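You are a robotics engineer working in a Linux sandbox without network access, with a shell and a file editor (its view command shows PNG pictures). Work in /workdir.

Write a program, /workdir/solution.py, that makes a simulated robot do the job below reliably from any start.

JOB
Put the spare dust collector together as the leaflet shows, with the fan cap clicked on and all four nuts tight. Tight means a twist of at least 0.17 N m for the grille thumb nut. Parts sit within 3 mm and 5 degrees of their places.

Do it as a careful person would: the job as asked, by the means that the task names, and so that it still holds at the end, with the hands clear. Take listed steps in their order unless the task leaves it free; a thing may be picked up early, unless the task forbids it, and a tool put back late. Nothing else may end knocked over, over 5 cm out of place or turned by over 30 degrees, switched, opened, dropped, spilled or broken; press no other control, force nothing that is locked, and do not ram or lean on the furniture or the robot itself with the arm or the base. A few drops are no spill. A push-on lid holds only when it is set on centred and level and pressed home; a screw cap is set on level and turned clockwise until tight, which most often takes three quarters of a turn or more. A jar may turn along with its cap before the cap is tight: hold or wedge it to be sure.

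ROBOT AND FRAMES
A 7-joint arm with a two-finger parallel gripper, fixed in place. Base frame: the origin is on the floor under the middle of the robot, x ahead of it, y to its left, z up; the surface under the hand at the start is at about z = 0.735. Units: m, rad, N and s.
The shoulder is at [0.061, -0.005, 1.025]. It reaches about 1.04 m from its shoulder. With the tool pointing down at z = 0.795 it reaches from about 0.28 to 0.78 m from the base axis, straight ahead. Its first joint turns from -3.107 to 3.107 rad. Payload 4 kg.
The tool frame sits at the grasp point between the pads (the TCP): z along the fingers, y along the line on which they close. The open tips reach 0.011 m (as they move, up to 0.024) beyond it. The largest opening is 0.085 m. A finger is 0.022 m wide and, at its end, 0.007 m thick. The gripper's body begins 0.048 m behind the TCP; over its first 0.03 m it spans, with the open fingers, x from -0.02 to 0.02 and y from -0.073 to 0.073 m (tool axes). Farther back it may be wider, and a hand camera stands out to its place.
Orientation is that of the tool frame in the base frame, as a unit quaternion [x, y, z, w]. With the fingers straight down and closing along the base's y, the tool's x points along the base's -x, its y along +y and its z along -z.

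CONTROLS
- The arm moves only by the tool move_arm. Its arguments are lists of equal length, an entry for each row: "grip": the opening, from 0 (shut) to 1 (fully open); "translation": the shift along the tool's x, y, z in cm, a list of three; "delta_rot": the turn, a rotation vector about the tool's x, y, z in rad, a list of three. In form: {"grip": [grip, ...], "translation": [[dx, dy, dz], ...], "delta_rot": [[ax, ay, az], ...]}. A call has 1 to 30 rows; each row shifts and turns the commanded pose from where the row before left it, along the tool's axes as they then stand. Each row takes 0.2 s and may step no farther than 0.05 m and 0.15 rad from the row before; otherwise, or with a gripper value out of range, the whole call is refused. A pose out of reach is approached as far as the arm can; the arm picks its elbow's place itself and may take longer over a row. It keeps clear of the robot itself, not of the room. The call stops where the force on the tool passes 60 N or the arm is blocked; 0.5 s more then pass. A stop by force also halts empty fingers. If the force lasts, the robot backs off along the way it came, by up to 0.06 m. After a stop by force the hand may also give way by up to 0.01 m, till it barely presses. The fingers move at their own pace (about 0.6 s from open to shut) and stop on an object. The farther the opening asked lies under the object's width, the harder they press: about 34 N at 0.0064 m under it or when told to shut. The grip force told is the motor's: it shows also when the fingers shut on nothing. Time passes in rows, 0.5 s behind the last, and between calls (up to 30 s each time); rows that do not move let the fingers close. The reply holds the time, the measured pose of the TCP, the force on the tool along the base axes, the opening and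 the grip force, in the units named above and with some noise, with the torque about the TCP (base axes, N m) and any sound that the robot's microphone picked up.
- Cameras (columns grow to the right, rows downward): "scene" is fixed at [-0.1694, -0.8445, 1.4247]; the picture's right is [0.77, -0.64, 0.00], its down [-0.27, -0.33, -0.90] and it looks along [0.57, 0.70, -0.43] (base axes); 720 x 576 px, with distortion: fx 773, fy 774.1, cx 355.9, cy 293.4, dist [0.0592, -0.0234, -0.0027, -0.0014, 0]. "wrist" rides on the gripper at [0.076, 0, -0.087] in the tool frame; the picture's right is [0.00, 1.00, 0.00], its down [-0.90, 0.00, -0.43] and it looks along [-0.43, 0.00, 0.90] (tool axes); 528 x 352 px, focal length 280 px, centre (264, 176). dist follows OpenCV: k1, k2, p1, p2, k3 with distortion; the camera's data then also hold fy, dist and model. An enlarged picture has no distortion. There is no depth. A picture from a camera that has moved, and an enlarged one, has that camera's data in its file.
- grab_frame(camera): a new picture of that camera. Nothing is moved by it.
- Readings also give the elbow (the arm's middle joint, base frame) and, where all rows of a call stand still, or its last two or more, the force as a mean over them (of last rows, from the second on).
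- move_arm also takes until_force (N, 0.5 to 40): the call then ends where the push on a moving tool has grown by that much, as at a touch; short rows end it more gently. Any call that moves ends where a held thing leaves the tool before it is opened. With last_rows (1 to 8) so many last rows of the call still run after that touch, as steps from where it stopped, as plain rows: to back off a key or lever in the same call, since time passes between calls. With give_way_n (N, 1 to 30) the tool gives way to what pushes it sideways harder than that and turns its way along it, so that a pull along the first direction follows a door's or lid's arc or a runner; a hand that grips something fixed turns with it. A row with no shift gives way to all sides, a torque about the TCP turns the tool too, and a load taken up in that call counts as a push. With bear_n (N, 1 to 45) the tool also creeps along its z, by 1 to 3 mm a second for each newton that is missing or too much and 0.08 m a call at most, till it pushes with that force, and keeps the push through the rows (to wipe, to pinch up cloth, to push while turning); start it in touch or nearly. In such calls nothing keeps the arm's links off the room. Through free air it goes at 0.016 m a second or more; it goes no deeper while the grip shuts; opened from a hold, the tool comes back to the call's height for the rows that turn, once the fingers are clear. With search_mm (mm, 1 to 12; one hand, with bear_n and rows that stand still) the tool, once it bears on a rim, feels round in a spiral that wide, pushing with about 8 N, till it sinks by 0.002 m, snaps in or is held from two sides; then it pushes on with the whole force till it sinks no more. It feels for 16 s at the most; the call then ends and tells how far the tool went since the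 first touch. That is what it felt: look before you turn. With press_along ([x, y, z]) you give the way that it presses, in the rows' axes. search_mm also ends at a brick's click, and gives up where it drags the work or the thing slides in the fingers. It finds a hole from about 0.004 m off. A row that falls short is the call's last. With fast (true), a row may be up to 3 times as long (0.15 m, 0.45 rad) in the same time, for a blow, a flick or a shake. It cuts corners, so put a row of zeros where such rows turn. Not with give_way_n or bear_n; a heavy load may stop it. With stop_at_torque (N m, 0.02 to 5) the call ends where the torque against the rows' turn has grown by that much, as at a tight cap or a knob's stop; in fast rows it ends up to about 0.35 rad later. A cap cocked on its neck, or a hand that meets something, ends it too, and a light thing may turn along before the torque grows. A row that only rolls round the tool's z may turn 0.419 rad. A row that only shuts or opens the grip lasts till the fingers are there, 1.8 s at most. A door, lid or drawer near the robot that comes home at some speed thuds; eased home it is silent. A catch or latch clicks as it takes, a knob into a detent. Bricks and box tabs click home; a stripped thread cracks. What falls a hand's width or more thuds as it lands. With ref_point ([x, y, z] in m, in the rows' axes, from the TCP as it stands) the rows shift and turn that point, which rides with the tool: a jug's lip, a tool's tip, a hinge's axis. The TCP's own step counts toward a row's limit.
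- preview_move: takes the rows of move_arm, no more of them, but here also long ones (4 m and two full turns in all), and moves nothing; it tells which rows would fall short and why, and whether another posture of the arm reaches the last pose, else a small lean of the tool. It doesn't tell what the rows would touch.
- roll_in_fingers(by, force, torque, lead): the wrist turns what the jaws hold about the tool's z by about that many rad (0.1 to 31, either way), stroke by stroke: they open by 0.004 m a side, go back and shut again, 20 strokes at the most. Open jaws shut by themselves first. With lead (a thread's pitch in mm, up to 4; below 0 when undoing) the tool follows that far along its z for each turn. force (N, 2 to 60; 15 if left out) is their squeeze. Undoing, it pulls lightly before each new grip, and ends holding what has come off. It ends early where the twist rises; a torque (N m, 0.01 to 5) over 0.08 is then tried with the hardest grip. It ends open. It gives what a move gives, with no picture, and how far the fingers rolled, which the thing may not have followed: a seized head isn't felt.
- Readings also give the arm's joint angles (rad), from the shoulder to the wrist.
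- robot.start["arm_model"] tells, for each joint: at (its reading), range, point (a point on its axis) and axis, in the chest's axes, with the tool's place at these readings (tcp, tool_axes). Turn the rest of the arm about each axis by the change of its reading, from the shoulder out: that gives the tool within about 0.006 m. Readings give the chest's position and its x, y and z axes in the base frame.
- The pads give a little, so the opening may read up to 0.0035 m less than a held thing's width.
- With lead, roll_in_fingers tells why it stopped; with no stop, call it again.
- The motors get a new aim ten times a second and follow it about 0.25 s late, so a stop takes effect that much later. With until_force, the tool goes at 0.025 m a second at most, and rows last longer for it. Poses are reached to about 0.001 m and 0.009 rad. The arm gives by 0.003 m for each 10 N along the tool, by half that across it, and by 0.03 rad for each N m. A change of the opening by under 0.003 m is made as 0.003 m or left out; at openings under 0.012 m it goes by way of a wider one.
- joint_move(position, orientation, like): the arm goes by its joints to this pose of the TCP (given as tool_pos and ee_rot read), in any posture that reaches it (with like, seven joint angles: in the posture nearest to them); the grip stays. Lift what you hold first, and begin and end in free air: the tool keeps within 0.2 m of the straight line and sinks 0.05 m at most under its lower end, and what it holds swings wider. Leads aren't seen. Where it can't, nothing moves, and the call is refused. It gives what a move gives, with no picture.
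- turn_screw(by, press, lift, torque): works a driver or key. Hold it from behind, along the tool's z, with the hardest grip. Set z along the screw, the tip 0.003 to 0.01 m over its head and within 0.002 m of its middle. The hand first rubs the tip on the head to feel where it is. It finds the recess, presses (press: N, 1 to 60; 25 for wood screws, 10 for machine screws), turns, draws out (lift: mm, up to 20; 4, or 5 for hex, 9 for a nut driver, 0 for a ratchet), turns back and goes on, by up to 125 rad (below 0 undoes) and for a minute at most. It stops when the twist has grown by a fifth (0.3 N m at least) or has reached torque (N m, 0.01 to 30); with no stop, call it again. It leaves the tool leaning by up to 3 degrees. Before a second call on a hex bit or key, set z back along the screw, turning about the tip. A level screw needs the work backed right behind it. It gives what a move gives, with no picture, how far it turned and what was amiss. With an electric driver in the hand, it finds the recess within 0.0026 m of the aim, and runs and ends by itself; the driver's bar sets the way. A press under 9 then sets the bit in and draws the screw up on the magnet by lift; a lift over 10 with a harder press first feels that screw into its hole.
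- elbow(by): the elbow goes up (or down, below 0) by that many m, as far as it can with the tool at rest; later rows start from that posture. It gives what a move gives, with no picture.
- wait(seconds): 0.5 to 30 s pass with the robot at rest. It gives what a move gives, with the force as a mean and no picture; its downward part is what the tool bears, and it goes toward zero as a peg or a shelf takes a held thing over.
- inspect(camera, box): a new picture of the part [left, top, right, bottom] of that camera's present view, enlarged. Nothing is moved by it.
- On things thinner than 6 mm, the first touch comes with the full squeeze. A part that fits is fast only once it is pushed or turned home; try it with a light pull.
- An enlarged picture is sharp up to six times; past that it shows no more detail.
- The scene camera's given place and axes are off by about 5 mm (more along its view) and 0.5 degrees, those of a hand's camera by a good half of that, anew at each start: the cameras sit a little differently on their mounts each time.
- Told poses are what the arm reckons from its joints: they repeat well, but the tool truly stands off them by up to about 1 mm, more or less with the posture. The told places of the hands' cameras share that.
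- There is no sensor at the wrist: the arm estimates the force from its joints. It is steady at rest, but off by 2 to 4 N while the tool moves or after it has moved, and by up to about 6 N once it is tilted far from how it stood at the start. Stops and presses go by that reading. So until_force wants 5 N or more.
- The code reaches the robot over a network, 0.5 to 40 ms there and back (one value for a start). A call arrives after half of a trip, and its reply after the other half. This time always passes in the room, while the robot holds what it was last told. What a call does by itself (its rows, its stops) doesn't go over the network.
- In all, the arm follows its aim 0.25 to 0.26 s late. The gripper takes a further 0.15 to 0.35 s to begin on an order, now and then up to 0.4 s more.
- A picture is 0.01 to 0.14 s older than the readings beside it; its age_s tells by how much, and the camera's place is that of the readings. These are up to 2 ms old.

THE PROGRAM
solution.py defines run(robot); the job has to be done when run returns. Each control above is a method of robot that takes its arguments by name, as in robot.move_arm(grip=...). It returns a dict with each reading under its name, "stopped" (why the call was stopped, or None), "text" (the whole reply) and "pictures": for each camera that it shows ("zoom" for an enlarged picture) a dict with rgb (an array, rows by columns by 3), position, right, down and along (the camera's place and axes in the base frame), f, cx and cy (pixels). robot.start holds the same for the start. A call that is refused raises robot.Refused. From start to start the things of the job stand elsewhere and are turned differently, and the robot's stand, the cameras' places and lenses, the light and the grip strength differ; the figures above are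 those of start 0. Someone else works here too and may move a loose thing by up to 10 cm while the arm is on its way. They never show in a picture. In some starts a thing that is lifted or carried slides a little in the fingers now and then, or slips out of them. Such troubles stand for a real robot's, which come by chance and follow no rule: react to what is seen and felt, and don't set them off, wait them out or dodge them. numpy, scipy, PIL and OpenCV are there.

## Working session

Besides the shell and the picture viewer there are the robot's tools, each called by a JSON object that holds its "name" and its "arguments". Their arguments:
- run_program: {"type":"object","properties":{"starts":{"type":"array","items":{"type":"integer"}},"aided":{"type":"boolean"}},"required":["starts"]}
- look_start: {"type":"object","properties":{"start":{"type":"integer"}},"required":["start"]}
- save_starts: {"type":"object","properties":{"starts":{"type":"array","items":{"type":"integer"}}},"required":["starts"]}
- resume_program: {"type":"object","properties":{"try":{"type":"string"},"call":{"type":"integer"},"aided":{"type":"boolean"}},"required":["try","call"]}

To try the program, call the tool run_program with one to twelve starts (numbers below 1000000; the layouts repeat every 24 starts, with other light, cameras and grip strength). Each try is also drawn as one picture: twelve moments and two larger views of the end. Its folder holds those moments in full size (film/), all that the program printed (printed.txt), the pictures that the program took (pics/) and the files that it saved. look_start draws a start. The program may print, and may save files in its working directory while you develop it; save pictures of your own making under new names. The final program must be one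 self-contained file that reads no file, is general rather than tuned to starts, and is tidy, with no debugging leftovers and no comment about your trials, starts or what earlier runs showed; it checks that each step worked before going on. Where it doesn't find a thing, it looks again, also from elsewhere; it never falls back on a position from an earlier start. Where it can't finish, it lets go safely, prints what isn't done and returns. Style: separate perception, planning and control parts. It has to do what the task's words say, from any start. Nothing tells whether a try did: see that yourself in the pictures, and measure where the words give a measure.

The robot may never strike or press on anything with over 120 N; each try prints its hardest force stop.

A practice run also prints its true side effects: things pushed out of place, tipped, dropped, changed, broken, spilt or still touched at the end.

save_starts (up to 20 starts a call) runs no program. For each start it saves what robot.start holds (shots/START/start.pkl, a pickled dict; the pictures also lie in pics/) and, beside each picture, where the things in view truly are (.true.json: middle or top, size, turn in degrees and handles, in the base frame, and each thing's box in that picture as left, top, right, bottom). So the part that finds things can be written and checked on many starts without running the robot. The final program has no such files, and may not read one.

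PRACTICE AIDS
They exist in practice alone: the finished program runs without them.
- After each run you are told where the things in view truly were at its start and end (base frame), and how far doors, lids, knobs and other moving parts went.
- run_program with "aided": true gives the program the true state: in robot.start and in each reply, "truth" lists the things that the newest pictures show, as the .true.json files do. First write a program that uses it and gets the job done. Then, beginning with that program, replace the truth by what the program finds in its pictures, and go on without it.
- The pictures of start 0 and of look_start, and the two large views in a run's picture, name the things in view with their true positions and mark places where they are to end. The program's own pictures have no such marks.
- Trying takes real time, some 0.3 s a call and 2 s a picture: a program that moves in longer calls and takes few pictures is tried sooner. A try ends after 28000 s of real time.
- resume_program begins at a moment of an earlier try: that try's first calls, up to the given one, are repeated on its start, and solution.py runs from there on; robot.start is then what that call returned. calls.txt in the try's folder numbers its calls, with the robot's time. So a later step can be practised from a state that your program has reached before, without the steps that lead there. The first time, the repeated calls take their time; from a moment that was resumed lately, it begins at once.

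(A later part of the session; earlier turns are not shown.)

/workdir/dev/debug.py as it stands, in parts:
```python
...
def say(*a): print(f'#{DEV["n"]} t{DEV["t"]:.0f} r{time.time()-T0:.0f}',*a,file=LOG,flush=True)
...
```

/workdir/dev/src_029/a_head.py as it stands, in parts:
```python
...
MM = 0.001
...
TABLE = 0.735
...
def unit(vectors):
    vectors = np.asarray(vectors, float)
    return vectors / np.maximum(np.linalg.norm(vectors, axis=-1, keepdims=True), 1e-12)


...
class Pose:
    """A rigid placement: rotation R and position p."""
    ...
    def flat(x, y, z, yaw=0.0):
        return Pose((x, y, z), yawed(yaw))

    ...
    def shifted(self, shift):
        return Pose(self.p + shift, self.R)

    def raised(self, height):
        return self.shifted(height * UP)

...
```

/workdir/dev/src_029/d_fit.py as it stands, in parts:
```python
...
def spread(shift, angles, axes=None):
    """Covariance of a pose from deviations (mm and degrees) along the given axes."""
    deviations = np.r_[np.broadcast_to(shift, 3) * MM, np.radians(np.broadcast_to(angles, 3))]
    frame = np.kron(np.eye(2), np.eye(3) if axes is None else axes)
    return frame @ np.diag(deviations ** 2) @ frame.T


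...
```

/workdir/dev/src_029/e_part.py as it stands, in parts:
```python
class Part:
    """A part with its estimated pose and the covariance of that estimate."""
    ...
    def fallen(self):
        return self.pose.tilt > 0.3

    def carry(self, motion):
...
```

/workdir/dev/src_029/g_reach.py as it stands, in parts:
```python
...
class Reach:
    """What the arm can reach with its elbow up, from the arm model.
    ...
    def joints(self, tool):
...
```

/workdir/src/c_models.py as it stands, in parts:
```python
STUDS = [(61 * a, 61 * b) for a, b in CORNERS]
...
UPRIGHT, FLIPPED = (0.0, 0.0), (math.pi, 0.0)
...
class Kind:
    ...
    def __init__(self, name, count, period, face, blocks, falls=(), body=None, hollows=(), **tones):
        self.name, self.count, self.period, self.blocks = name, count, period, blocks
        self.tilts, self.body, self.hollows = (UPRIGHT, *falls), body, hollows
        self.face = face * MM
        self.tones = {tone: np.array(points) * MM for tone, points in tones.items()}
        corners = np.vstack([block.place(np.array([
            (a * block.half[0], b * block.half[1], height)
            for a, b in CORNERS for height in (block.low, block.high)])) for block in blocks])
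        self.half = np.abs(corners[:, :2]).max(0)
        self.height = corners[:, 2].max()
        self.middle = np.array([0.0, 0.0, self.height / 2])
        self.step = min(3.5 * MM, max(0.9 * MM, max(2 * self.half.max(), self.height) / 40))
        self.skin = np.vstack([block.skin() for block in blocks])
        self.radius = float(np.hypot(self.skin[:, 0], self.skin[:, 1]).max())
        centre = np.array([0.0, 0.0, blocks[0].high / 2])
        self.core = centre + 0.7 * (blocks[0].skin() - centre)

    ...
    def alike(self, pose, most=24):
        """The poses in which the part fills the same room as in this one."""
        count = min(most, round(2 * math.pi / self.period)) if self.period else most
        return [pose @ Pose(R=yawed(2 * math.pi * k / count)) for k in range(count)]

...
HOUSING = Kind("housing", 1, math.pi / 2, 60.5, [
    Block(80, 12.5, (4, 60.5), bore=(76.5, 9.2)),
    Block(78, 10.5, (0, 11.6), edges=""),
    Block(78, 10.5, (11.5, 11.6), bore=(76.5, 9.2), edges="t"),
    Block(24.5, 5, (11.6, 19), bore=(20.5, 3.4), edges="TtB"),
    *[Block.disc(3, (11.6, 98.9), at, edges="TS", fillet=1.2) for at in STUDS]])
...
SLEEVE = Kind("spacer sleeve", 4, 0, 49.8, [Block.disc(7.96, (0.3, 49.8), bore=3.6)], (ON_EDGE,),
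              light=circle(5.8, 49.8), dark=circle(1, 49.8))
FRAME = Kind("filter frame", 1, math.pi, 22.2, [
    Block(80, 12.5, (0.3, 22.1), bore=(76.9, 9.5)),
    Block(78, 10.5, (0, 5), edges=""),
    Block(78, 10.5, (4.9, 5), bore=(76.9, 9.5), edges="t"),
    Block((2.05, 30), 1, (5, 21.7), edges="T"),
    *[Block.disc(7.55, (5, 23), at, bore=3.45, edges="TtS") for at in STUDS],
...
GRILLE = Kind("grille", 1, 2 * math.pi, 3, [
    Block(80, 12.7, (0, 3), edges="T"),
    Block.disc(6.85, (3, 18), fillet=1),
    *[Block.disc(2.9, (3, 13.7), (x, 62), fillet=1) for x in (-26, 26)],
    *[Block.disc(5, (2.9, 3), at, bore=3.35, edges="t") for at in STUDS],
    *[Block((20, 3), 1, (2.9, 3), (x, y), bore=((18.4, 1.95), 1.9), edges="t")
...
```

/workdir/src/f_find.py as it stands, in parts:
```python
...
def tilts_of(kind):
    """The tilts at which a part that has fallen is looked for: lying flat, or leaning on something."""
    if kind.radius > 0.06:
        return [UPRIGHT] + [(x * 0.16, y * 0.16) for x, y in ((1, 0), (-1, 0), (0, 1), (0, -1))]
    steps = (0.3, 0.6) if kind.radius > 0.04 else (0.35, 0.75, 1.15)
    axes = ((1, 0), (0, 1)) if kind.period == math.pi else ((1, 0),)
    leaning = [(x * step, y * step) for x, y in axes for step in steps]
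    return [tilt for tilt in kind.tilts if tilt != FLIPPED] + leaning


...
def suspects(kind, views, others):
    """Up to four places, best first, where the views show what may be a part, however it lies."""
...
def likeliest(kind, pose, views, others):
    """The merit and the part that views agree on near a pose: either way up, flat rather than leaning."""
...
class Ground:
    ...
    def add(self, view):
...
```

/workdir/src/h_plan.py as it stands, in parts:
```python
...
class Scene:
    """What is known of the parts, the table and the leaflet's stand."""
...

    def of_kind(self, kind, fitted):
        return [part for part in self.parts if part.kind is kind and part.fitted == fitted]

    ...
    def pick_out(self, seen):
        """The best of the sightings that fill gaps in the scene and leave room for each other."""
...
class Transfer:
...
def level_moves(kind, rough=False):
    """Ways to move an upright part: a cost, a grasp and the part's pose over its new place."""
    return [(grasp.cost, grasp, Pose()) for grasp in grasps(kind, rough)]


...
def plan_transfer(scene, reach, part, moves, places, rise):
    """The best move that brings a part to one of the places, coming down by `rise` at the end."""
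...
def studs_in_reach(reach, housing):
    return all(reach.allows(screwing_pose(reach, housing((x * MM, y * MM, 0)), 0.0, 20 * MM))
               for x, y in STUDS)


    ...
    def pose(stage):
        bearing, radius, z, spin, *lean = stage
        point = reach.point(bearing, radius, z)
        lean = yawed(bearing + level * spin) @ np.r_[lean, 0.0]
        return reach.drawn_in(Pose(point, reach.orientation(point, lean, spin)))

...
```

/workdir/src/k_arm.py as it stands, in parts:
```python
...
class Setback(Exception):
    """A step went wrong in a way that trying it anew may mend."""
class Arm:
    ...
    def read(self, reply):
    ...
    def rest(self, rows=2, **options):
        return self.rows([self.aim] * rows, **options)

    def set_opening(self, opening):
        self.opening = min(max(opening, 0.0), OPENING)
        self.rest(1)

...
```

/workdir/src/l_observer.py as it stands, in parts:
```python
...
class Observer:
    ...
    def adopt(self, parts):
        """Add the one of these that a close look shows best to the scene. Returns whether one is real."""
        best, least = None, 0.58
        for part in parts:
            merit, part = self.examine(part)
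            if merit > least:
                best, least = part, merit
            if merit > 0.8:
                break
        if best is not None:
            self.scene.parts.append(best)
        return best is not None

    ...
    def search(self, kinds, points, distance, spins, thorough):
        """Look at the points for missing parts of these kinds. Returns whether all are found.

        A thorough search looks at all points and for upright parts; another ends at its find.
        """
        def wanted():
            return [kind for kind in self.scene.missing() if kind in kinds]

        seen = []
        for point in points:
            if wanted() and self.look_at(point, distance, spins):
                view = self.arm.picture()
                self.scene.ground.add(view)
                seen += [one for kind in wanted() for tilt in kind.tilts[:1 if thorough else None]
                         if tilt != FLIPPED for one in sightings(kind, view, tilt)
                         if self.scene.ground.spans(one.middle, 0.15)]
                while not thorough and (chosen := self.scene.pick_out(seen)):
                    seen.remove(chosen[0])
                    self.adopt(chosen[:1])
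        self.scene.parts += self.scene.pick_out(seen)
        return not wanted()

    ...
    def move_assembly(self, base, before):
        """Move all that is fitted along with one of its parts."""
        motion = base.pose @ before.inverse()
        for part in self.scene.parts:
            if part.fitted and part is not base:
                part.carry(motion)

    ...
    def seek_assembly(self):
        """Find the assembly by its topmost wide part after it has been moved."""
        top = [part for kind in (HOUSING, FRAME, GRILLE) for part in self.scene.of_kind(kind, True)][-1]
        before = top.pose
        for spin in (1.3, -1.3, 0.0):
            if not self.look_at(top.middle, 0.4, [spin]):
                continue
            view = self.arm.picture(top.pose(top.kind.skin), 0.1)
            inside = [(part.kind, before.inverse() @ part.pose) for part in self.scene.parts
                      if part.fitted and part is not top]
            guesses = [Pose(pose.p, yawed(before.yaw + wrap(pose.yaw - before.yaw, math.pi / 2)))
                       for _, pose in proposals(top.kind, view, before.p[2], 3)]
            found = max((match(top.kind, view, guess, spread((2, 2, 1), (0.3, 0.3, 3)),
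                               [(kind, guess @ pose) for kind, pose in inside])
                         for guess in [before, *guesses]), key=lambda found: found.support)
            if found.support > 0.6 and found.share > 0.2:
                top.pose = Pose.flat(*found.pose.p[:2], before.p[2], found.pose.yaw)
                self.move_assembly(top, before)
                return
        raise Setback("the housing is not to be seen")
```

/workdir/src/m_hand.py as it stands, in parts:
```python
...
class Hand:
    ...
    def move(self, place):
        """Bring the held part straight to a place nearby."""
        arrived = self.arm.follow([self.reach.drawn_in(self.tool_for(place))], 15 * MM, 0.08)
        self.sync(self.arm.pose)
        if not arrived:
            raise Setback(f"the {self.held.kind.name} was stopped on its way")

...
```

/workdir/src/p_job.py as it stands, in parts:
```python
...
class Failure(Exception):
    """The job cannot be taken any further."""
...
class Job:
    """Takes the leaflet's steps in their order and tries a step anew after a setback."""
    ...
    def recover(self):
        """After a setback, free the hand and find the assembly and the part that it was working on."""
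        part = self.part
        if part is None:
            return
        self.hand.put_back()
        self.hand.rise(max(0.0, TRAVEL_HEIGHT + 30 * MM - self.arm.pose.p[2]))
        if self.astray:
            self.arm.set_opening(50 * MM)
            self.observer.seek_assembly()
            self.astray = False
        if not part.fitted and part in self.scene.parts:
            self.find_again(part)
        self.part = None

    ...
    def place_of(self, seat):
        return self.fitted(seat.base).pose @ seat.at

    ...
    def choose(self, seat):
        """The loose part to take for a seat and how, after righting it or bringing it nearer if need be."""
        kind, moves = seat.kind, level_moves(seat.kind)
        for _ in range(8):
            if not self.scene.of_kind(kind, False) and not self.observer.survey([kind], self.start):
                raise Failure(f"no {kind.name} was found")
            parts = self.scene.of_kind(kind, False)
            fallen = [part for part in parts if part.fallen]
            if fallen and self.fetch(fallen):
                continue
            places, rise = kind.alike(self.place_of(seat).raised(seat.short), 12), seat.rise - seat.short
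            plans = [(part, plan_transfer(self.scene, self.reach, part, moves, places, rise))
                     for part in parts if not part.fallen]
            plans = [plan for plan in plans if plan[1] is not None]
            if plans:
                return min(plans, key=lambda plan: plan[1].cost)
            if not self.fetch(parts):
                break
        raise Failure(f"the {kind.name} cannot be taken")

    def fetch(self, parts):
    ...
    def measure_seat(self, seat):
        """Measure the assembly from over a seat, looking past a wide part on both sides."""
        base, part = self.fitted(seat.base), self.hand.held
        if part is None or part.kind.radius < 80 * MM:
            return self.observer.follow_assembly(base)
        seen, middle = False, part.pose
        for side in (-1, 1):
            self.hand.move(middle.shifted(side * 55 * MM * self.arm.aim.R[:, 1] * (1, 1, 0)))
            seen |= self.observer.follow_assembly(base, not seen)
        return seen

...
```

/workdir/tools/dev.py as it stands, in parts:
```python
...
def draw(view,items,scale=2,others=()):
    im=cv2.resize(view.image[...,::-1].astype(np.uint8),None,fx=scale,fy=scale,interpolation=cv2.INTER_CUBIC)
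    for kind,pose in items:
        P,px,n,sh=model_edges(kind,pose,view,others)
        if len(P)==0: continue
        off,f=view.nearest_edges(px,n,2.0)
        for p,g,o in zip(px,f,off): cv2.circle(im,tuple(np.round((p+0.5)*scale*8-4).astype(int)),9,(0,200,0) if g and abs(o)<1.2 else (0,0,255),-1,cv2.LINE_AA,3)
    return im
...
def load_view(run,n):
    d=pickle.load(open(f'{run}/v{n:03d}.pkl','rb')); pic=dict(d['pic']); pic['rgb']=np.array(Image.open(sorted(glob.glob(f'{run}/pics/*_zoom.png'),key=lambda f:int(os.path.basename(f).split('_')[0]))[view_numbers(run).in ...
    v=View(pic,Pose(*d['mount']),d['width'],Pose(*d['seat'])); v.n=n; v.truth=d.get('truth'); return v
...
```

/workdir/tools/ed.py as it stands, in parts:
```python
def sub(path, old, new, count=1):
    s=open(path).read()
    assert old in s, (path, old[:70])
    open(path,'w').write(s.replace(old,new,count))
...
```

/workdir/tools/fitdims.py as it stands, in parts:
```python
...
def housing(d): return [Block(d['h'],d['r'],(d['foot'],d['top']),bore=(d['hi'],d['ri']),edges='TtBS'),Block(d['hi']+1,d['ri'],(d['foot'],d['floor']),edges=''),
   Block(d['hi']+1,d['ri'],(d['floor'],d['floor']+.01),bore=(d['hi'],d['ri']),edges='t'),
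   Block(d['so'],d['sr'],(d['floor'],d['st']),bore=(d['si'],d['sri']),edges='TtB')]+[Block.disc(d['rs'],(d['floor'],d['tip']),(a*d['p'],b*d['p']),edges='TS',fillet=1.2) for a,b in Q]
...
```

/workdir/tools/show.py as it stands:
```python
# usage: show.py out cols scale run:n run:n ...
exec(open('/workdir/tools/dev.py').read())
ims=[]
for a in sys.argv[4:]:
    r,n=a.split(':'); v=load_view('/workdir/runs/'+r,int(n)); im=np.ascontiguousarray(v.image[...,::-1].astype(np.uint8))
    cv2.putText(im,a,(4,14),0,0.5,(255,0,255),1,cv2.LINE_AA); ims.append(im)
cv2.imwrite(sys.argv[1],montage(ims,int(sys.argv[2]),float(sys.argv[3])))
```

```bash
cd /workdir; for s in 323 331; do grep -h find_parts runs/031_start$s/log.txt | cut -c1-900; tail -4 runs/031_start$s/log.txt | cut -c1-200; done; ls runs/031_start323 | grep -v '^[vm][0-9]' ; for s in 312 313 314 315 316 317 318 319 321 329; do grep -h find_parts runs/031_start$s/log.txt | python3 -c "
import sys,re
t=sys.stdin.read()
print($s,' '.join(m[0].strip()+':'+m[1] for m in re.findall(r'(.{4})\[[-\d.]+ [-\d.]+ ([-\d.]+)',t)))"; done
```

```text
#57 t81 r111 find_parts sing[602.5 233.2 -0.0 y-96.3 t0.3] rame[691.4 596.9 1.6 y89.9 t0.6] ille[750.6 -211.6 11.4 y178.9 t4.6] heel[665.3 420.8 4.2 y13.5 t0.6] rest[758.2 431.8 3.7 y90.0 t4.6] lter[505.2 -186.5 3.2 y1.2 t0.3] lter[536.1 566.5 1.9 y150.1 t1.9] otor[392.6 454.8 -0.4 y7.6 t0.3]  nut[577.6 11.0 4.2 y2.9 t0.2]  nut[523.5 -58.8 4.9 y-0.4 t0.3]  nut[533.2 -12.3 1.1 y26.3 t0.1]  nut[579.2 -60.0 4.9 y28.1 t0.1] eeve[615.5 -54.5 1.8 y-0.0 t1.7] eeve[721.4 -62.2 2.6 y0.0 t0.1] eeve[731.0 167.1 0.2 y3.0 t0.3] eeve[609.3 97.4 2.3 y0.0 t0.0]  cap[426.8 371.5 -1.8 y-5.9 t0.2]
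#117 t165 r195 install DONE fan wheel [604.3 233.8 32.0 y-95.7 t0.1] 
#117 t165 r207 fetch False
#117 t165 r207 FAILURE the fan cap cannot be taken
#117 t165 r207 put_back 
#97 t143 r162 find_parts sing[623.0 65.1 -0.3 y2.2 t0.1] rame[695.4 447.8 3.7 y90.0 t0.3] ille[694.8 -347.7 12.7 y-90.0 t0.1] heel[638.8 286.4 4.3 y45.8 t0.5] rest[763.0 282.4 3.3 y90.2 t2.8] lter[552.9 -363.3 4.4 y-0.0 t3.4] lter[417.8 373.9 -0.0 y4.2 t4.0] otor[383.3 266.9 0.6 y8.7 t0.1]  nut[545.5 -84.7 -3.7 y-2.5 t0.2]  nut[547.6 -266.8 3.9 y16.8 t0.0]  nut[440.0 -337.6 1.9 y0.3 t0.1]  nut[574.9 -202.4 5.6 y1.8 t0.1] eeve[709.3 -133.2 1.5 y0.0 t0.1] eeve[735.0 -51.2 0.1 y3.3 t0.8] eeve[636.0 -223.4 4.6 y-0.1 t0.0] eeve[768.9 -236.7 3.0 y0.0 t0.1]  cap[518.0 229.4 6.4 y-4.7 t0.0]
#561 t972 r1571 install DONE thumb nut [563.6 1.2 86.6 y2.4 t0.0] 
#561 t972 r1580 fetch False
#561 t972 r1580 FAILURE the thumb nut cannot be taken
#561 t972 r1580 put_back 
calls.txt
film
film.png
lik011.pkl
lik094.pkl
loc088.pkl
log.txt
pics
printed.txt
scene.pkl
solution.py
312 sing:-0.2 rame:4.0 ille:11.5 heel:2.8 rest:5.3 lter:3.1 lter:0.9 otor:4.7 nut:4.7 nut:5.4 nut:4.9 nut:4.3 eeve:1.3 eeve:1.5 eeve:1.5 eeve:1.2 cap:3.2
313 sing:0.0 rame:3.6 ille:12.2 heel:4.3 rest:3.0 lter:4.2 lter:2.0 otor:1.0 nut:4.1 nut:3.8 nut:5.0 nut:5.9 eeve:-0.9 eeve:-0.1 eeve:2.0 eeve:0.4 cap:0.4
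314 sing:-0.1 rame:3.9 ille:12.4 heel:4.9 rest:5.0 lter:3.5 lter:1.4 otor:4.1 nut:0.7 nut:3.9 nut:6.5 nut:5.8 eeve:2.0 eeve:1.6 eeve:0.7 eeve:0.3 cap:3.0
315 sing:-0.2 rame:4.4 ille:12.4 heel:3.0 rest:3.5 lter:3.7 lter:2.0 otor:5.3 nut:5.1 nut:4.9 nut:5.4 nut:5.7 eeve:0.0 eeve:2.0 eeve:2.4 eeve:1.3 cap:0.3
316 sing:-0.0 rame:4.7 ille:11.5 heel:3.7 rest:6.5 lter:4.0 lter:1.5 otor:3.3 nut:-0.3 nut:5.8 nut:4.7 nut:2.2 eeve:4.1 eeve:1.1 eeve:4.5 eeve:2.2 cap:0.1
317 sing:-0.0 rame:4.2 ille:13.3 heel:4.1 rest:4.3 lter:3.1 lter:2.1 otor:0.9 nut:3.3 nut:0.5 nut:5.2 nut:-0.6 eeve:2.8 eeve:2.9 eeve:1.9 eeve:2.8 cap:0.5
318 sing:-0.1 rame:4.0 ille:11.3 heel:3.2 rest:4.7 lter:3.2 lter:4.1 otor:-0.2 nut:4.3 nut:7.4 nut:1.5 nut:5.1 eeve:1.9 eeve:1.3 eeve:1.4 eeve:1.9 cap:0.4
319 sing:-0.0 rame:4.8 ille:12.2 heel:3.8 rest:3.8 lter:3.6 lter:4.6 otor:0.1 nut:4.4 nut:1.5 nut:5.4 nut:4.4 eeve:2.6 eeve:-2.3 eeve:1.4 eeve:-0.9 cap:0.8
321 sing:-0.5 rame:3.5 ille:11.4 heel:2.6 rest:5.2 lter:3.2 lter:1.7 otor:3.7 nut:4.3 nut:2.0 nut:1.0 nut:7.2 eeve:2.3 eeve:3.0 eeve:2.5 eeve:4.7 cap:5.8
329 sing:-0.2 rame:3.5 ille:12.9 heel:4.5 rest:4.6 lter:0.5 lter:4.8 otor:0.6 nut:-1.3 nut:2.4 nut:3.5 nut:6.0 eeve:2.0 eeve:1.9 eeve:0.4 eeve:2.8 cap:-0.4
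```

```bash
cd /workdir; grep -n "take filter frame\|SETBACK\|FAILURE" runs/031_start321/log.txt | cut -c1-220 | tail -30; wc -l runs/031_start321/log.txt; ls runs/031_start321/v2[3-9]*.pkl | xargs -n1 basename | tr '\n' ' '
```

```text
99:#214 t299 r350 take filter frame from tilt 0 pitch 21 skew 0 at [0. 0.] w 4.1 ff 39.4 in-hand offset [ 0.   -0.69  0.55] [ 0.08  0.   -0.  ] q [ 0.73  1.26  0.31  0.6   0.01  1.08 -0.99]
102:#217 t302 r354 install SETBACK the arm was stopped on its way
108:#237 t331 r383 take filter frame from tilt 0 pitch 21 skew 0 at [0. 0.] w 4.1 ff 39.7 in-hand offset [-0.   -0.21 -0.45] [-0.03  0.   -0.  ] q [ 0.72  1.26  0.26  0.61  0.06  1.08 -1.  ]
114:#246 t343 r398 install SETBACK the filter frame was stopped on its way
116:#254 t356 r408 seek_assembly SETBACK the housing is not to be seen
118:#262 t370 r418 seek_assembly SETBACK the housing is not to be seen
120:#270 t384 r428 seek_assembly SETBACK the housing is not to be seen
122:#278 t398 r438 seek_assembly SETBACK the housing is not to be seen
124:#286 t412 r447 seek_assembly SETBACK the housing is not to be seen
126:#294 t427 r457 seek_assembly SETBACK the housing is not to be seen
127:#294 t427 r457 FAILURE the housing is not to be seen
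128 runs/031_start321/log.txt
v231.pkl v233.pkl v236.pkl v239.pkl v241.pkl v243.pkl v245.pkl v250.pkl v252.pkl v254.pkl v258.pkl v260.pkl v262.pkl v266.pkl v268.pkl v270.pkl v274.pkl v276.pkl v278.pkl v282.pkl v284.pkl v286.pkl v290.pkl v292.pkl v294.pkl 
```

```bash
cd /workdir; sed -n 99,117p runs/031_start321/log.txt | cut -c1-260; export OMP_NUM_THREADS=1; python3 tools/show.py view/a.png 3 0.9 031_start321:241 031_start321:243 031_start321:245 031_start321:250 031_start321:252 031_start321:254
```

```text
#214 t299 r350 take filter frame from tilt 0 pitch 21 skew 0 at [0. 0.] w 4.1 ff 39.4 in-hand offset [ 0.   -0.69  0.55] [ 0.08  0.   -0.  ] q [ 0.73  1.26  0.31  0.6   0.01  1.08 -0.99]
#216 t300 r352   match v216 filter frame: sup 0.88 share 0.60 d [-0.62  0.25  0.19] [ 0.04 -0.05 -0.04] surprise 2.2 [726.2 392.2 24.6 y71.7 t0.1]
#217 t302 r354    TEXT stopped in row 6: the held thing left the tool; the commanded pose is now the measured one F [0.3 1.6 1. ] w 0.0
#217 t302 r354 install SETBACK the arm was stopped on its way
#217 t302 r354 put_back 
#231 t321 r375 examine 0.97 filter frame mid [725.33 392.75  15.25] y72 t0 
#231 t321 r375 trace True 0 filter frame near [733.14 346.5  838.51] 
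#233 t325 r378   match v233 filter frame: sup 0.91 share 0.72 d [0.19 0.02 0.23] [0.11 0.01 0.03] surprise 0.1 [725.5 392.8 4.0 y71.8 t0.0]
#236 t330 r381   match v236 filter frame: sup 0.87 share 0.58 d [0.12 0.35 0.03] [ 0.01  0.05 -0.01] surprise 1.6 [725.6 393.1 4.0 y71.8 t0.0]
#237 t331 r383 take filter frame from tilt 0 pitch 21 skew 0 at [0. 0.] w 4.1 ff 39.7 in-hand offset [-0.   -0.21 -0.45] [-0.03  0.   -0.  ] q [ 0.72  1.26  0.26  0.61  0.06  1.08 -1.  ]
#239 t332 r385   match v239 filter frame: sup 0.84 share 0.60 d [-0.08  0.05 -0.3 ] [ 0.01  0.01 -0.05] surprise 0.7 [725.8 393.0 24.4 y71.9 t0.1]
#241 t337 r391   match v241 filter frame: sup 0.90 share 0.60 d [-0.22 -0.25 -6.77] [-0.2   0.3   0.06] surprise 19.7 [669.0 -7.0 104.1 y137.6 t0.2]
#243 t339 r393   match v243 housing: sup 0.89 share 0.17 d [ 0.06  0.18 -0.32] [-0.08  0.19 -0.05] surprise 0.9 [668.5 -6.4 -0.8 y137.7 t0.2]
#245 t341 r396   match v245 housing: sup 0.91 share 0.17 d [-0.04 -0.18  0.2 ] [-0.11 -0.09 -0.11] surprise 1.0 [668.6 -6.7 -0.5 y137.7 t0.1]
#246 t343 r398    TEXT stopped in row 4: the held thing left the tool; the commanded pose is now the measured one F [0.9 0.7 0.7] w 0.0
#246 t343 r398 install SETBACK the filter frame was stopped on its way
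#246 t343 r398 put_back 
#254 t356 r408 seek_assembly SETBACK the housing is not to be seen
#254 t356 r408 put_back 
```

View /workdir/view/a.png

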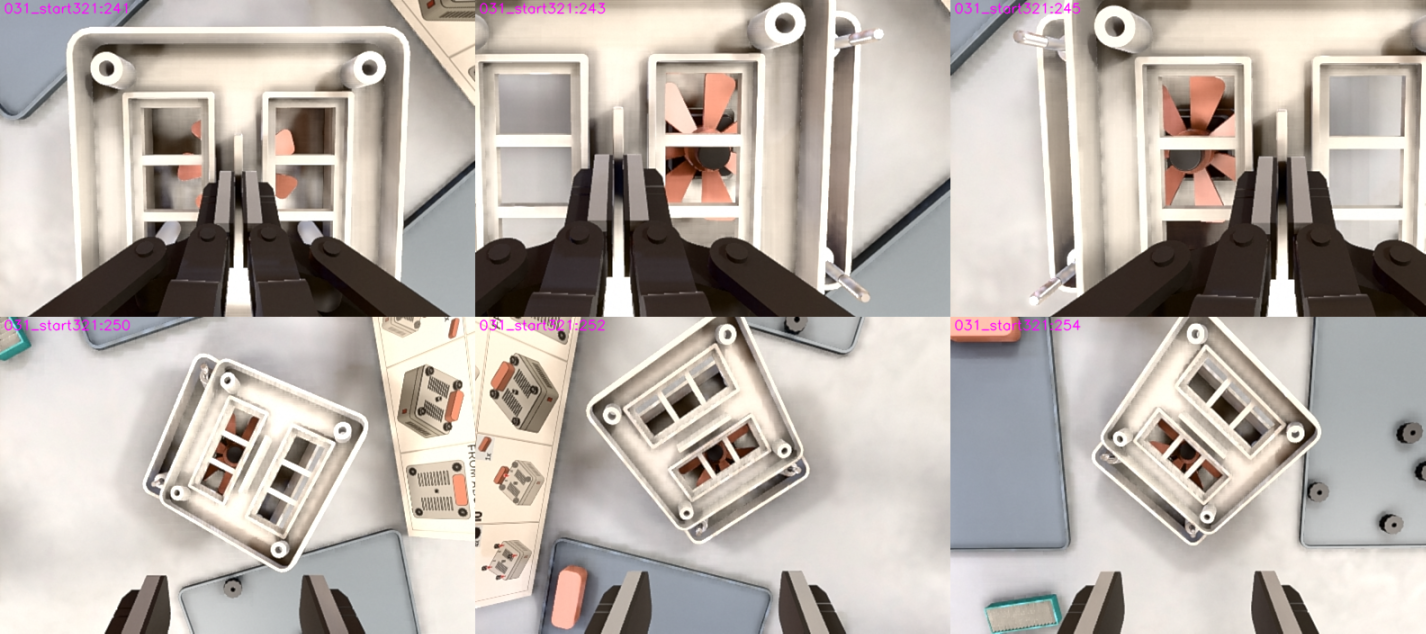

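```bash
cd /workdir; cat dev/upset.py; sed -n 95,172p src/c_models.py; cat src/d_fit.py | sed -n 110,212p; cat tools/build.sh tools/log.sh
```

```text
# ---- dev harness: lay parts down wrongly on purpose, then let the job right them ----
def upsetting_moves(part,total):
    kind=part.kind; grip=GRIPS[kind][0]; moves=[]
    for pitch in np.radians([62,55,48,40,-38,-28]):
        for direction in np.r_[grip.across,grip.across+math.pi][::1 if len(grip.across)<7 else 2]:
            grasp=Grasp(kind,grip,direction,pitch); lean=total-abs(pitch)
            if lean>1.4: continue
            pose=let_go_at(kind,grasp,-lean)
            moves.append((60*pose(kind.skin)[:,2].min()+0.5*(pitch**2+lean**2),grasp,pose))
    return moves
def upset(job,part,total):
    for again in (0,1):
        tilt=part.pose; part.pose=part.pose@Pose(R=turn([0.5,0,0])); spots=free_spots(job.scene,job.reach,part); part.pose=tilt
        places=[Pose.flat(*spot,k*math.pi/6) for spot in spots for k in range(12)]
        T=plan_transfer(job.scene,job.reach,part,upsetting_moves(part,total),places,60*MM)
        if T: break
        if again or not job.fetch([part]): say('UPSET impossible',part.kind.name,len(spots)); return False
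    job.part=part; h=job.hand
    h.take(part,T.grasp); h.lift(); h.carry(T.place.raised(30*MM))
    with contextlib.suppress(Setback): h.check_held()
    h.move(T.place.raised(15*MM)); h.lower(T.place,[0.0]); h.let_go(2*part.kind.radius)
    say('UPSET',part.kind.name,'%.0f'%math.degrees(total),fmt(T.place)); job.part=None
    return T.place
def harness(job):
    rng=np.random.default_rng(int(abs(job.arm.joints.sum())*1e6))
    job.arm.unwind(); job.attempt(job.find_housing); job.attempt(job.find_parts)
    kinds=[CAP,NUT,SLEEVE,FILTER,REST,FAN,MOTOR]; rng.shuffle(kinds)
    for kind in kinds:
        parts=sorted(job.scene.of_kind(kind,False),key=lambda p:job.reach.radius(p.middle))
        if not parts: continue
        part=parts[rng.integers(min(2,len(parts))) if kind is NUT else 0]
        total={CAP:[1.57,1.57],NUT:[1.57,1.57],SLEEVE:[1.57,1.57],FILTER:[2.02,2.02],REST:[2.02,2.02],FAN:[2.02,2.02],MOTOR:[1.57,2.02]}[kind][rng.integers(2)]
        try:
            place=upset(job,part,total)
            if not place: continue
            job.find_again(part)
            if kind in job.scene.missing(): say('LOST',kind.name); continue
            part=job.scene.parts[-1]
            if kind in (CAP,NUT) and part.fallen and rng.random()<0.7:
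                if part.pose.R[:,2]@place.R[:,2]<0: say('AXIS reversed',kind.name)
                else: part.pose=kind.steady(kind.upturned(part.pose))[0]
                say('FLIP ON PURPOSE',kind.name)
            for k in range(5):
                if not part.fallen: break
                try: ok=job.fetch([part])
                except Setback as e:
                    job.recover(); ok=True
                if not ok or kind in job.scene.missing(): break
                part=job.scene.parts[-1]
            say('RESULT',kind.name,'moves',k,'t%.0f'%math.degrees(part.pose.tilt),truth_near(kind,part.middle))
        except Setback as e:
            say('HARNESS setback',kind.name,e)
            with contextlib.suppress(Setback): job.recover()
Job.do=harness
    *[Block.disc(3, (11.6, 98.9), at, edges="TS", fillet=1.2) for at in STUDS]])

MOTOR = Kind("motor", 1, math.pi / 2, 19.6, [
    Block(19.95, 5.1, (0, 19.4), fillet=0.8, foot=0.8),
    Block.disc(14, (19.4, 19.8), edges="T"),
    Block.disc(4, (19.8, 42.4), edges="TS", fillet=1.2)],
    (ON_EDGE, ON_SHAFT), "dark", dark=circle(20, 19.4, 4))

FAN = Kind("fan wheel", 1, 2 * math.pi / 7, 6, [
    Block.disc(12.9, (0, 17), bore=4.35, edges="TtUb"),
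    *[Blade((12, 4.15), (47.8, 12.5), 4.5, 1.6,
            Pose((0, 0, 5.2 * MM), yawed(k * 2 * math.pi / 7) @ turn([0.29, 0, 0])))
      for k in range(7)]], (FLIPPED,), "red", red=circle(9, 17))

CAP = Kind("fan cap", 1, 0, 9.6, [Block.disc(9.43, (0, 9.9), fillet=1, foot=1)],
           (FLIPPED, ON_EDGE), "dark", [hole(0)], dark=circle(5.5, 9.9))

SLEEVE = Kind("spacer sleeve", 4, 0, 49.8, [Block.disc(7.96, (0.3, 49.8), bore=3.6)], (ON_EDGE,),
              light=circle(5.8, 49.8), dark=circle(1, 49.8))

FRAME = Kind("filter frame", 1, math.pi, 22.2, [
    Block(80, 12.5, (0.3, 22.1), bore=(76.9, 9.5)),
    Block(78, 10.5, (0, 5), edges=""),
    Block(78, 10.5, (4.9, 5), bore=(76.9, 9.5), edges="t"),
    Block((2.05, 30), 1, (5, 21.7), edges="T"),
    *[Block.disc(7.55, (5, 23), at, bore=3.45, edges="TtS") for at in STUDS],
    *[Block((23.6, 51.6), 3.1, (5, 10), (x, 0), bore=((20.5, 48.5), 1), edges="Tt")
      for x in (-36, 36)],
    *[Block((17, 14), 1, (4.9, 5), (x, y), bore=((15.85, 12.85), 0.5), edges="t")
      for x in (-36, 36) for y in (-31, 0, 31)]])

FILTER = Kind("filter", 2, math.pi, 16.8, [
    Block((19.95, 47.9), 1.9, (0.1, 16.8), bore=((18, 46.1), 0.5)),
    Block((18.5, 46.5), 0.5, (0, 15), edges="")], (FLIPPED, ON_SIDE, ON_EDGE), "teal", [gap(-1), gap(1)],
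    teal=[(x, y, 16.8) for x in (-19, 19) for y in range(-40, 41, 10)])

GRILLE = Kind("grille", 1, 2 * math.pi, 3, [
    Block(80, 12.7, (0, 3), edges="T"),
    Block.disc(6.85, (3, 18), fillet=1),
    *[Block.disc(2.9, (3, 13.7), (x, 62), fillet=1) for x in (-26, 26)],
    *[Block.disc(5, (2.9, 3), at, bore=3.35, edges="t") for at in STUDS],
    *[Block((20, 3), 1, (2.9, 3), (x, y), bore=((18.4, 1.95), 1.9), edges="t")
      for x in (-36, 36) for y in range(-45, 37, 9)]],
    dark=[(x, -45, 3) for x in (-46, -36, -26, 26, 36, 46)],
    light=[(x, 45, 3) for x in (-46, -36, -26, 26, 36, 46)])

NUT = Kind("thumb nut", 4, math.pi / 6, 13.9, [
    Block.disc(12.52, (0.1, 13.9), bore=3.38, lobes=(12, 0.97))], (ON_EDGE,), "dark", dark=circle(8, 13.9))

REST = Kind("wrist rest", 1, math.pi, 22, [Block((42, 15), 9.3, (0, 24), fillet=3.5, foot=3.5)],
            (FLIPPED, ON_EDGE, ON_SIDE), "red", [hole(-26), hole(26)],
            red=[(x, y, 24) for x in (-30, 0, 30) for y in (-7, 7)])

KINDS = (HOUSING, FRAME, GRILLE, FAN, REST, FILTER, MOTOR, NUT, SLEEVE, CAP)

OPENING = 85.1 * MM
PAD_HALF_WIDTH = 11 * MM
CAMERA = Pose((76.3 * MM, 0.1 * MM, -85.8 * MM),
              np.array([[0, 1, 0], [-0.90268, 0, -0.43031], [-0.43031, 0, 0.90268]]).T)


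def tip_reach(width):
    """How far the fingertips lie beyond the TCP at an opening."""
    return math.sqrt((57.5 * MM) ** 2 - (width / 2 - 5.7 * MM) ** 2) - 33.3 * MM


def finger_blocks(width):
    """Pads, fingers and links in the tool frame."""
    tip, gap = tip_reach(width) / MM, width / 2 / MM
    sizes = ((11, 0, 7.5, tip - 38, tip), (8, 7, 13.5, tip - 38, tip - 14),
             (19.5, 1, 15, tip - 70, tip - 38), (13.5, 1, 32, tip - 70, tip - 39))
    return [Block((half, (outer - inner) / 2), 0, (low, high), (0, side * (gap + (inner + outer) / 2)))
            for half, inner, outer, low, high in sizes for side in (-1, 1)]


HAND_BODY = [Block((20, 70), 5, (-95, -52)), Block((38, 43), 30, (-140, -78)),
             Block.disc(47, (-310, -140)), Block((42, 48), 10, (-172, -136), (42, 0)),
             Block((21, 18), 3, (-122, -78), (83, 0))]
        nx, ny = normals[:, 0, None, None], normals[:, 1, None, None]
        across = np.sqrt(((gx * nx + gy * ny) ** 2).mean(2))
        along = np.sqrt(((gy * nx - gx * ny) ** 2).mean(2))
        middle = across[:, 1:-1]
        peak = ((middle >= across[:, 2:]) & (middle > across[:, :-2]) & (middle > self.floor)
                & (along[:, 1:-1] < 0.6 * middle))
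        merit = peak * np.sqrt(np.minimum(middle, 25)) * np.exp(-(steps[1:-1] / reach) ** 2 * 1.5)
        best, rows = merit.argmax(1) + 1, np.arange(len(pixels))
        before, here, after = (across[rows, best + k] for k in (-1, 0, 1))
        offsets = steps[best] + 0.25 * (before - after) / np.minimum(before - 2 * here + after, -1e-6)
        found = (merit.max(1) > 0) & (np.abs(offsets) <= reach)
        return np.where(found, offsets, 0.0), found


def spread(shift, angles, axes=None):
    """Covariance of a pose from deviations (mm and degrees) along the given axes."""
    deviations = np.r_[np.broadcast_to(shift, 3) * MM, np.radians(np.broadcast_to(angles, 3))]
    frame = np.kron(np.eye(2), np.eye(3) if axes is None else axes)
    return frame @ np.diag(deviations ** 2) @ frame.T


def nudged(kind, pose, change):
    """The pose after a shift and a turn about the part's middle."""
    return pose.turned(change[3:], pose(kind.middle)).shifted(change[:3])


def change_between(kind, start, end):
    return np.r_[end(kind.middle) - start(kind.middle), turn_of(end.R @ start.R.T)]


class Match:
    """A model laid on one picture: its pose, how much of it was found and how firmly."""

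    def __init__(self, pose, support=0.0, share=0.0, information=None, covariance=None):
        self.pose, self.support, self.share = pose, support, share
        self.information, self.covariance = information, covariance


def model_edges(kind, pose, view, others):
    """Edge points of a model that the view should show, their pixels, normals and share of all."""
    rows = kind.visible_edges(pose.inverse()(view.camera.p))
    points = pose(rows[:, :3])
    pixels = view.project(points)
    tangents = view.project(points + 1e-4 * rows[:, 3:6] @ pose.R.T) - pixels
    seen = view.shows(points, others) if len(points) else np.zeros(0, bool)
    normals = unit(tangents[:, ::-1] * (-1, 1))
    return points[seen], pixels[seen], normals[seen], seen.sum() / max(len(seen), 1)


def coarse_change(view, pixels, normals, motion, covariance):
    """The change of pose, within the covariance, that best lays the points on the picture's edges."""
    random = np.random.default_rng(0)
    chosen = random.permutation(len(pixels))[:220]
    pixels, bins = pixels[chosen], direction_bins(normals[chosen])
    root = np.linalg.cholesky(covariance + 1e-14 * np.eye(6))
    motion = motion[chosen] @ root
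    extent = math.sqrt((motion ** 2).sum((1, 2)).mean())
    if extent < 1.5:
        return np.zeros(6)
    motion = motion.reshape(-1, 6).astype(np.float32)
    trials, scale = random.normal(size=(2500, 6)) * 1.2, 1.0
    trials[0] = 0
    while True:
        tolerance = max(1.5, 0.3 * scale * extent)
        moved = (trials.astype(np.float32) @ motion.T).reshape(len(trials), -1, 2) + pixels + 0.5
        columns = np.clip(moved[..., 0].astype(int), 0, view.size[0] - 1)
        rows = np.clip(moved[..., 1].astype(int), 0, view.size[1] - 1)
        merit = np.maximum(0, 1 - view.distances[bins, rows, columns] / (1.5 * tolerance)).mean(1)
        best = trials[np.argsort(0.002 * (trials ** 2).sum(1) - merit)[:25]]
        if scale * extent < 2.0:
            return root @ best[0]
        scale *= 0.5
        trials = np.repeat(best, 32, axis=0) + random.normal(size=(800, 6)) * scale * 0.7
        trials[:25] = best


def match(kind, view, guess, covariance, others=()):
    """Lay a model on a picture, starting from a guess of the given covariance."""
    pose = guess
    points, pixels, normals, share = model_edges(kind, pose, view, others)
    if len(points) < 12:
        return Match(guess)
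    pose = nudged(kind, pose, coarse_change(
        view, pixels, normals, view.motion(points, pose(kind.middle)), covariance))
    prior = np.linalg.inv(covariance + 1e-14 * np.eye(6))
    pixel_size = norm(pose(kind.middle) - view.camera.p) / view.f
    noise = math.hypot(0.3, 0.05 * MM / pixel_size)
    for reach in (9, 6, 4):
        points, pixels, normals, share = model_edges(kind, pose, view, others)
        if len(points) < 12:
            return Match(guess)
        local = pose.inverse()(points)
        for _ in range(3):
            points = pose(local)
            offsets, found = view.nearest_edges(view.project(points), normals, reach * noise + 0.5)
            slope = np.einsum("ni,nij->nj", normals, view.motion(points, pose(kind.middle)))
            weights = found / (1 + (offsets / (0.4 * reach * noise)) ** 2)
            weights *= min(1.0, 30 / len(points)) / noise ** 2
            information = slope.T @ (slope * weights[:, None])
            pull = slope.T @ (offsets * weights) - prior @ change_between(kind, guess, pose)
            pose = nudged(kind, pose, np.linalg.solve(information + prior, pull))
    support = float((found & (np.abs(offsets) < 3 * noise)).mean())
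    return Match(pose, support, share, information, np.linalg.inv(information + prior))
#!/bin/bash
# usage: build.sh [extra dev file]
cd /workdir; cat src/[a-y]_*.py "$@" > solution.py; python3 -m py_compile solution.py && wc -l solution.py
#!/bin/bash
# usage: log.sh run from to
sed -n "${2:-1},${3:-9999}p" /workdir/runs/$1/log.txt | sed 's/the force on the tool changed by as much as was asked; the commanded pose now lies on the row.s line, as far along as the tool got/FORCE/; s/ r[0-9]* / /; s/  */ /g; s/\[ /[/g; s/ \]/]/g' | cut -c1-${4:-190}
```

```bash
cd /workdir; rm -rf dev/src_031; cp -r src dev/src_031; python3 - <<'E'
exec(open('tools/ed.py').read())
sub('src/c_models.py','''        centre = np.array([0.0, 0.0, blocks[0].high / 2])
''','''        self.wide = self.radius > 80 * MM
        centre = np.array([0.0, 0.0, blocks[0].high / 2])
''')
sub('src/e_part.py','''        return self.pose.tilt > 0.3
''','''        return self.pose.tilt > (0.8 if self.kind.wide else 0.3)
''')
sub('src/f_find.py','''    if kind.radius > 0.06:
        return [UPRIGHT] + [(x * 0.16, y * 0.16) for x, y in ((1, 0), (-1, 0), (0, 1), (0, -1))]
    steps = (0.3, 0.6) if kind.radius > 0.04 else (0.35, 0.75, 1.15)
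    axes = ((1, 0), (0, 1)) if kind.period == math.pi else ((1, 0),)
''','''    steps = (0.16, 0.38, 0.62) if kind.wide else (0.3, 0.6) if kind.radius > 0.04 else (0.35, 0.75, 1.15)
    ways = 4 if kind is GRILLE else 2 if kind.period == math.pi else 1
    axes = ((1, 0), (0, 1), (-1, 0), (0, -1))[:ways]
''')
sub('src/h_plan.py','''    def of_kind(self, kind, fitted):
''','''    def add(self, part):
        """Take note of a loose part, which cannot lie lower than the table."""
        part.pose = part.pose.raised(max(0.0, TABLE - part.pose(part.kind.skin)[:, 2].min()))
        self.parts.append(part)

    def of_kind(self, kind, fitted):
''')
sub('src/l_observer.py','''            self.scene.parts.append(best)
''','''            self.scene.add(best)
''')
sub('src/l_observer.py','''        self.scene.parts += self.scene.pick_out(seen)
''','''        for part in self.scene.pick_out(seen):
            self.scene.add(part)
''')
sub('src/l_observer.py','''        """Find the assembly by its topmost wide part after it has been moved."""
''','''        """Find the assembly, which may have moved, by its topmost wide part. Returns whether it showed."""
''')
sub('src/l_observer.py','''                self.move_assembly(top, before)
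                return
        raise Setback("the housing is not to be seen")
''','''                self.move_assembly(top, before)
                return True
        return False
''')
sub('src/p_job.py','''        self.observer.seek_assembly()
        if not studs_in_reach(self.reach, housing.pose):
            raise Setback("the housing is still too far off")
''','''        if not self.observer.seek_assembly() or not studs_in_reach(self.reach, housing.pose):
            raise Setback("the housing does not stand within reach")
''')
sub('src/p_job.py','''            self.observer.seek_assembly()
            self.astray = False
''','''            self.astray = not self.observer.seek_assembly()
''')
sub('src/p_job.py','''        raise Failure(f"the {kind.name} cannot be taken")
''','''        self.part = next(iter(self.scene.of_kind(kind, False)), None)
        raise Setback(f"the {kind.name} cannot be taken")
''')
sub('src/p_job.py','''        if part is None or part.kind.radius < 80 * MM:
''','''        if part is None or not part.kind.wide:
''')
E
cat > tools/t_crook.py <<'E'
exec(open('/workdir/tools/dev.py').read())
run='runs/031_start321'
views=[load_view(run,n) for n in (250,252,254)]
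H=Pose.flat(0.6686,-0.0067,TABLE,np.radians(137.7))
others=[(HOUSING,H)]+[(SLEEVE,H@Pose(np.array((x,y,11.5))*MM)) for x,y in STUDS]
t=time.time(); S=suspects(FRAME,views,others); print(time.time()-t)
for p in S: print(p.middle*1000,np.degrees(p.pose.tilt),np.degrees(p.pose.yaw))
m,p=likeliest(FRAME,S[0].pose,views,others); print(m,p.middle*1000,np.degrees(p.pose.tilt))
st=pickle.load(open('shots/9/start.pkl','rb')); reach=Reach(st); sc=Scene(); sc.ground.map[:]=0
sc.parts=[Part(k,q,spread(1,1)) for k,q in others]+[p]
for q in sc.parts[:-1]: q.fitted=True
T=plan_transfer(sc,reach,p,level_moves(FRAME),FRAME.alike(H.raised(0.0615)),0.05)
print(T and (np.degrees(T.grasp.pitch),T.cost))
cv2.imwrite('view/a.png',np.hstack([draw(v,[(FRAME,p.pose)],1) for v in views]))
E
export OMP_NUM_THREADS=1 OPENBLAS_NUM_THREADS=1; python3 tools/t_crook.py
```

```text
25.413063287734985
[686.05 -22.94 832.65] 21.83670637289839 137.3524080631396
0.8508273009307136 [685.94 -22.8  832.91] 20.96421533121521
(np.float64(0.0), np.float64(0.028808225155419954))
```

```bash
cd /workdir; cat > dev/dropwide.py <<'E'
# ---- dev harness: let wide parts fall near their seats, then let the job recover ----
_measure=Job.measure_seat
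DROPPED=set()
def measure_seat(self,seat):
    part=self.hand.held
    if part is not None and part.kind.wide and part.kind not in DROPPED:
        DROPPED.add(part.kind)
        rng=np.random.default_rng(int(abs(self.arm.joints.sum())*1e6))
        if rng.random()<0.6: off=rng.choice([-1,1])*rng.choice([15,35,55,55])*MM*self.arm.aim.R[:,1]*(1,1,0)
        else: off=unit((self.hand.origin.p-part.middle)*(1,1,0))*rng.uniform(50,150)*MM
        self.hand.move(part.pose.shifted(off))
        say('DROP',part.kind.name,off*1000,self.place_of(seat).R.T@off*1000)
        self.arm.set_opening(self.arm.width+12*MM); self.arm.rest(4)
        raise Setback('dropped on purpose')
    return _measure(self,seat)
Job.measure_seat=measure_seat
_leaflet=leaflet
def leaflet(): return [s for s in _leaflet() if s.kind in (FRAME,GRILLE)]
E
tools/build.sh dev/debug.py dev/dropwide.py
```

```text
2443 solution.py
```

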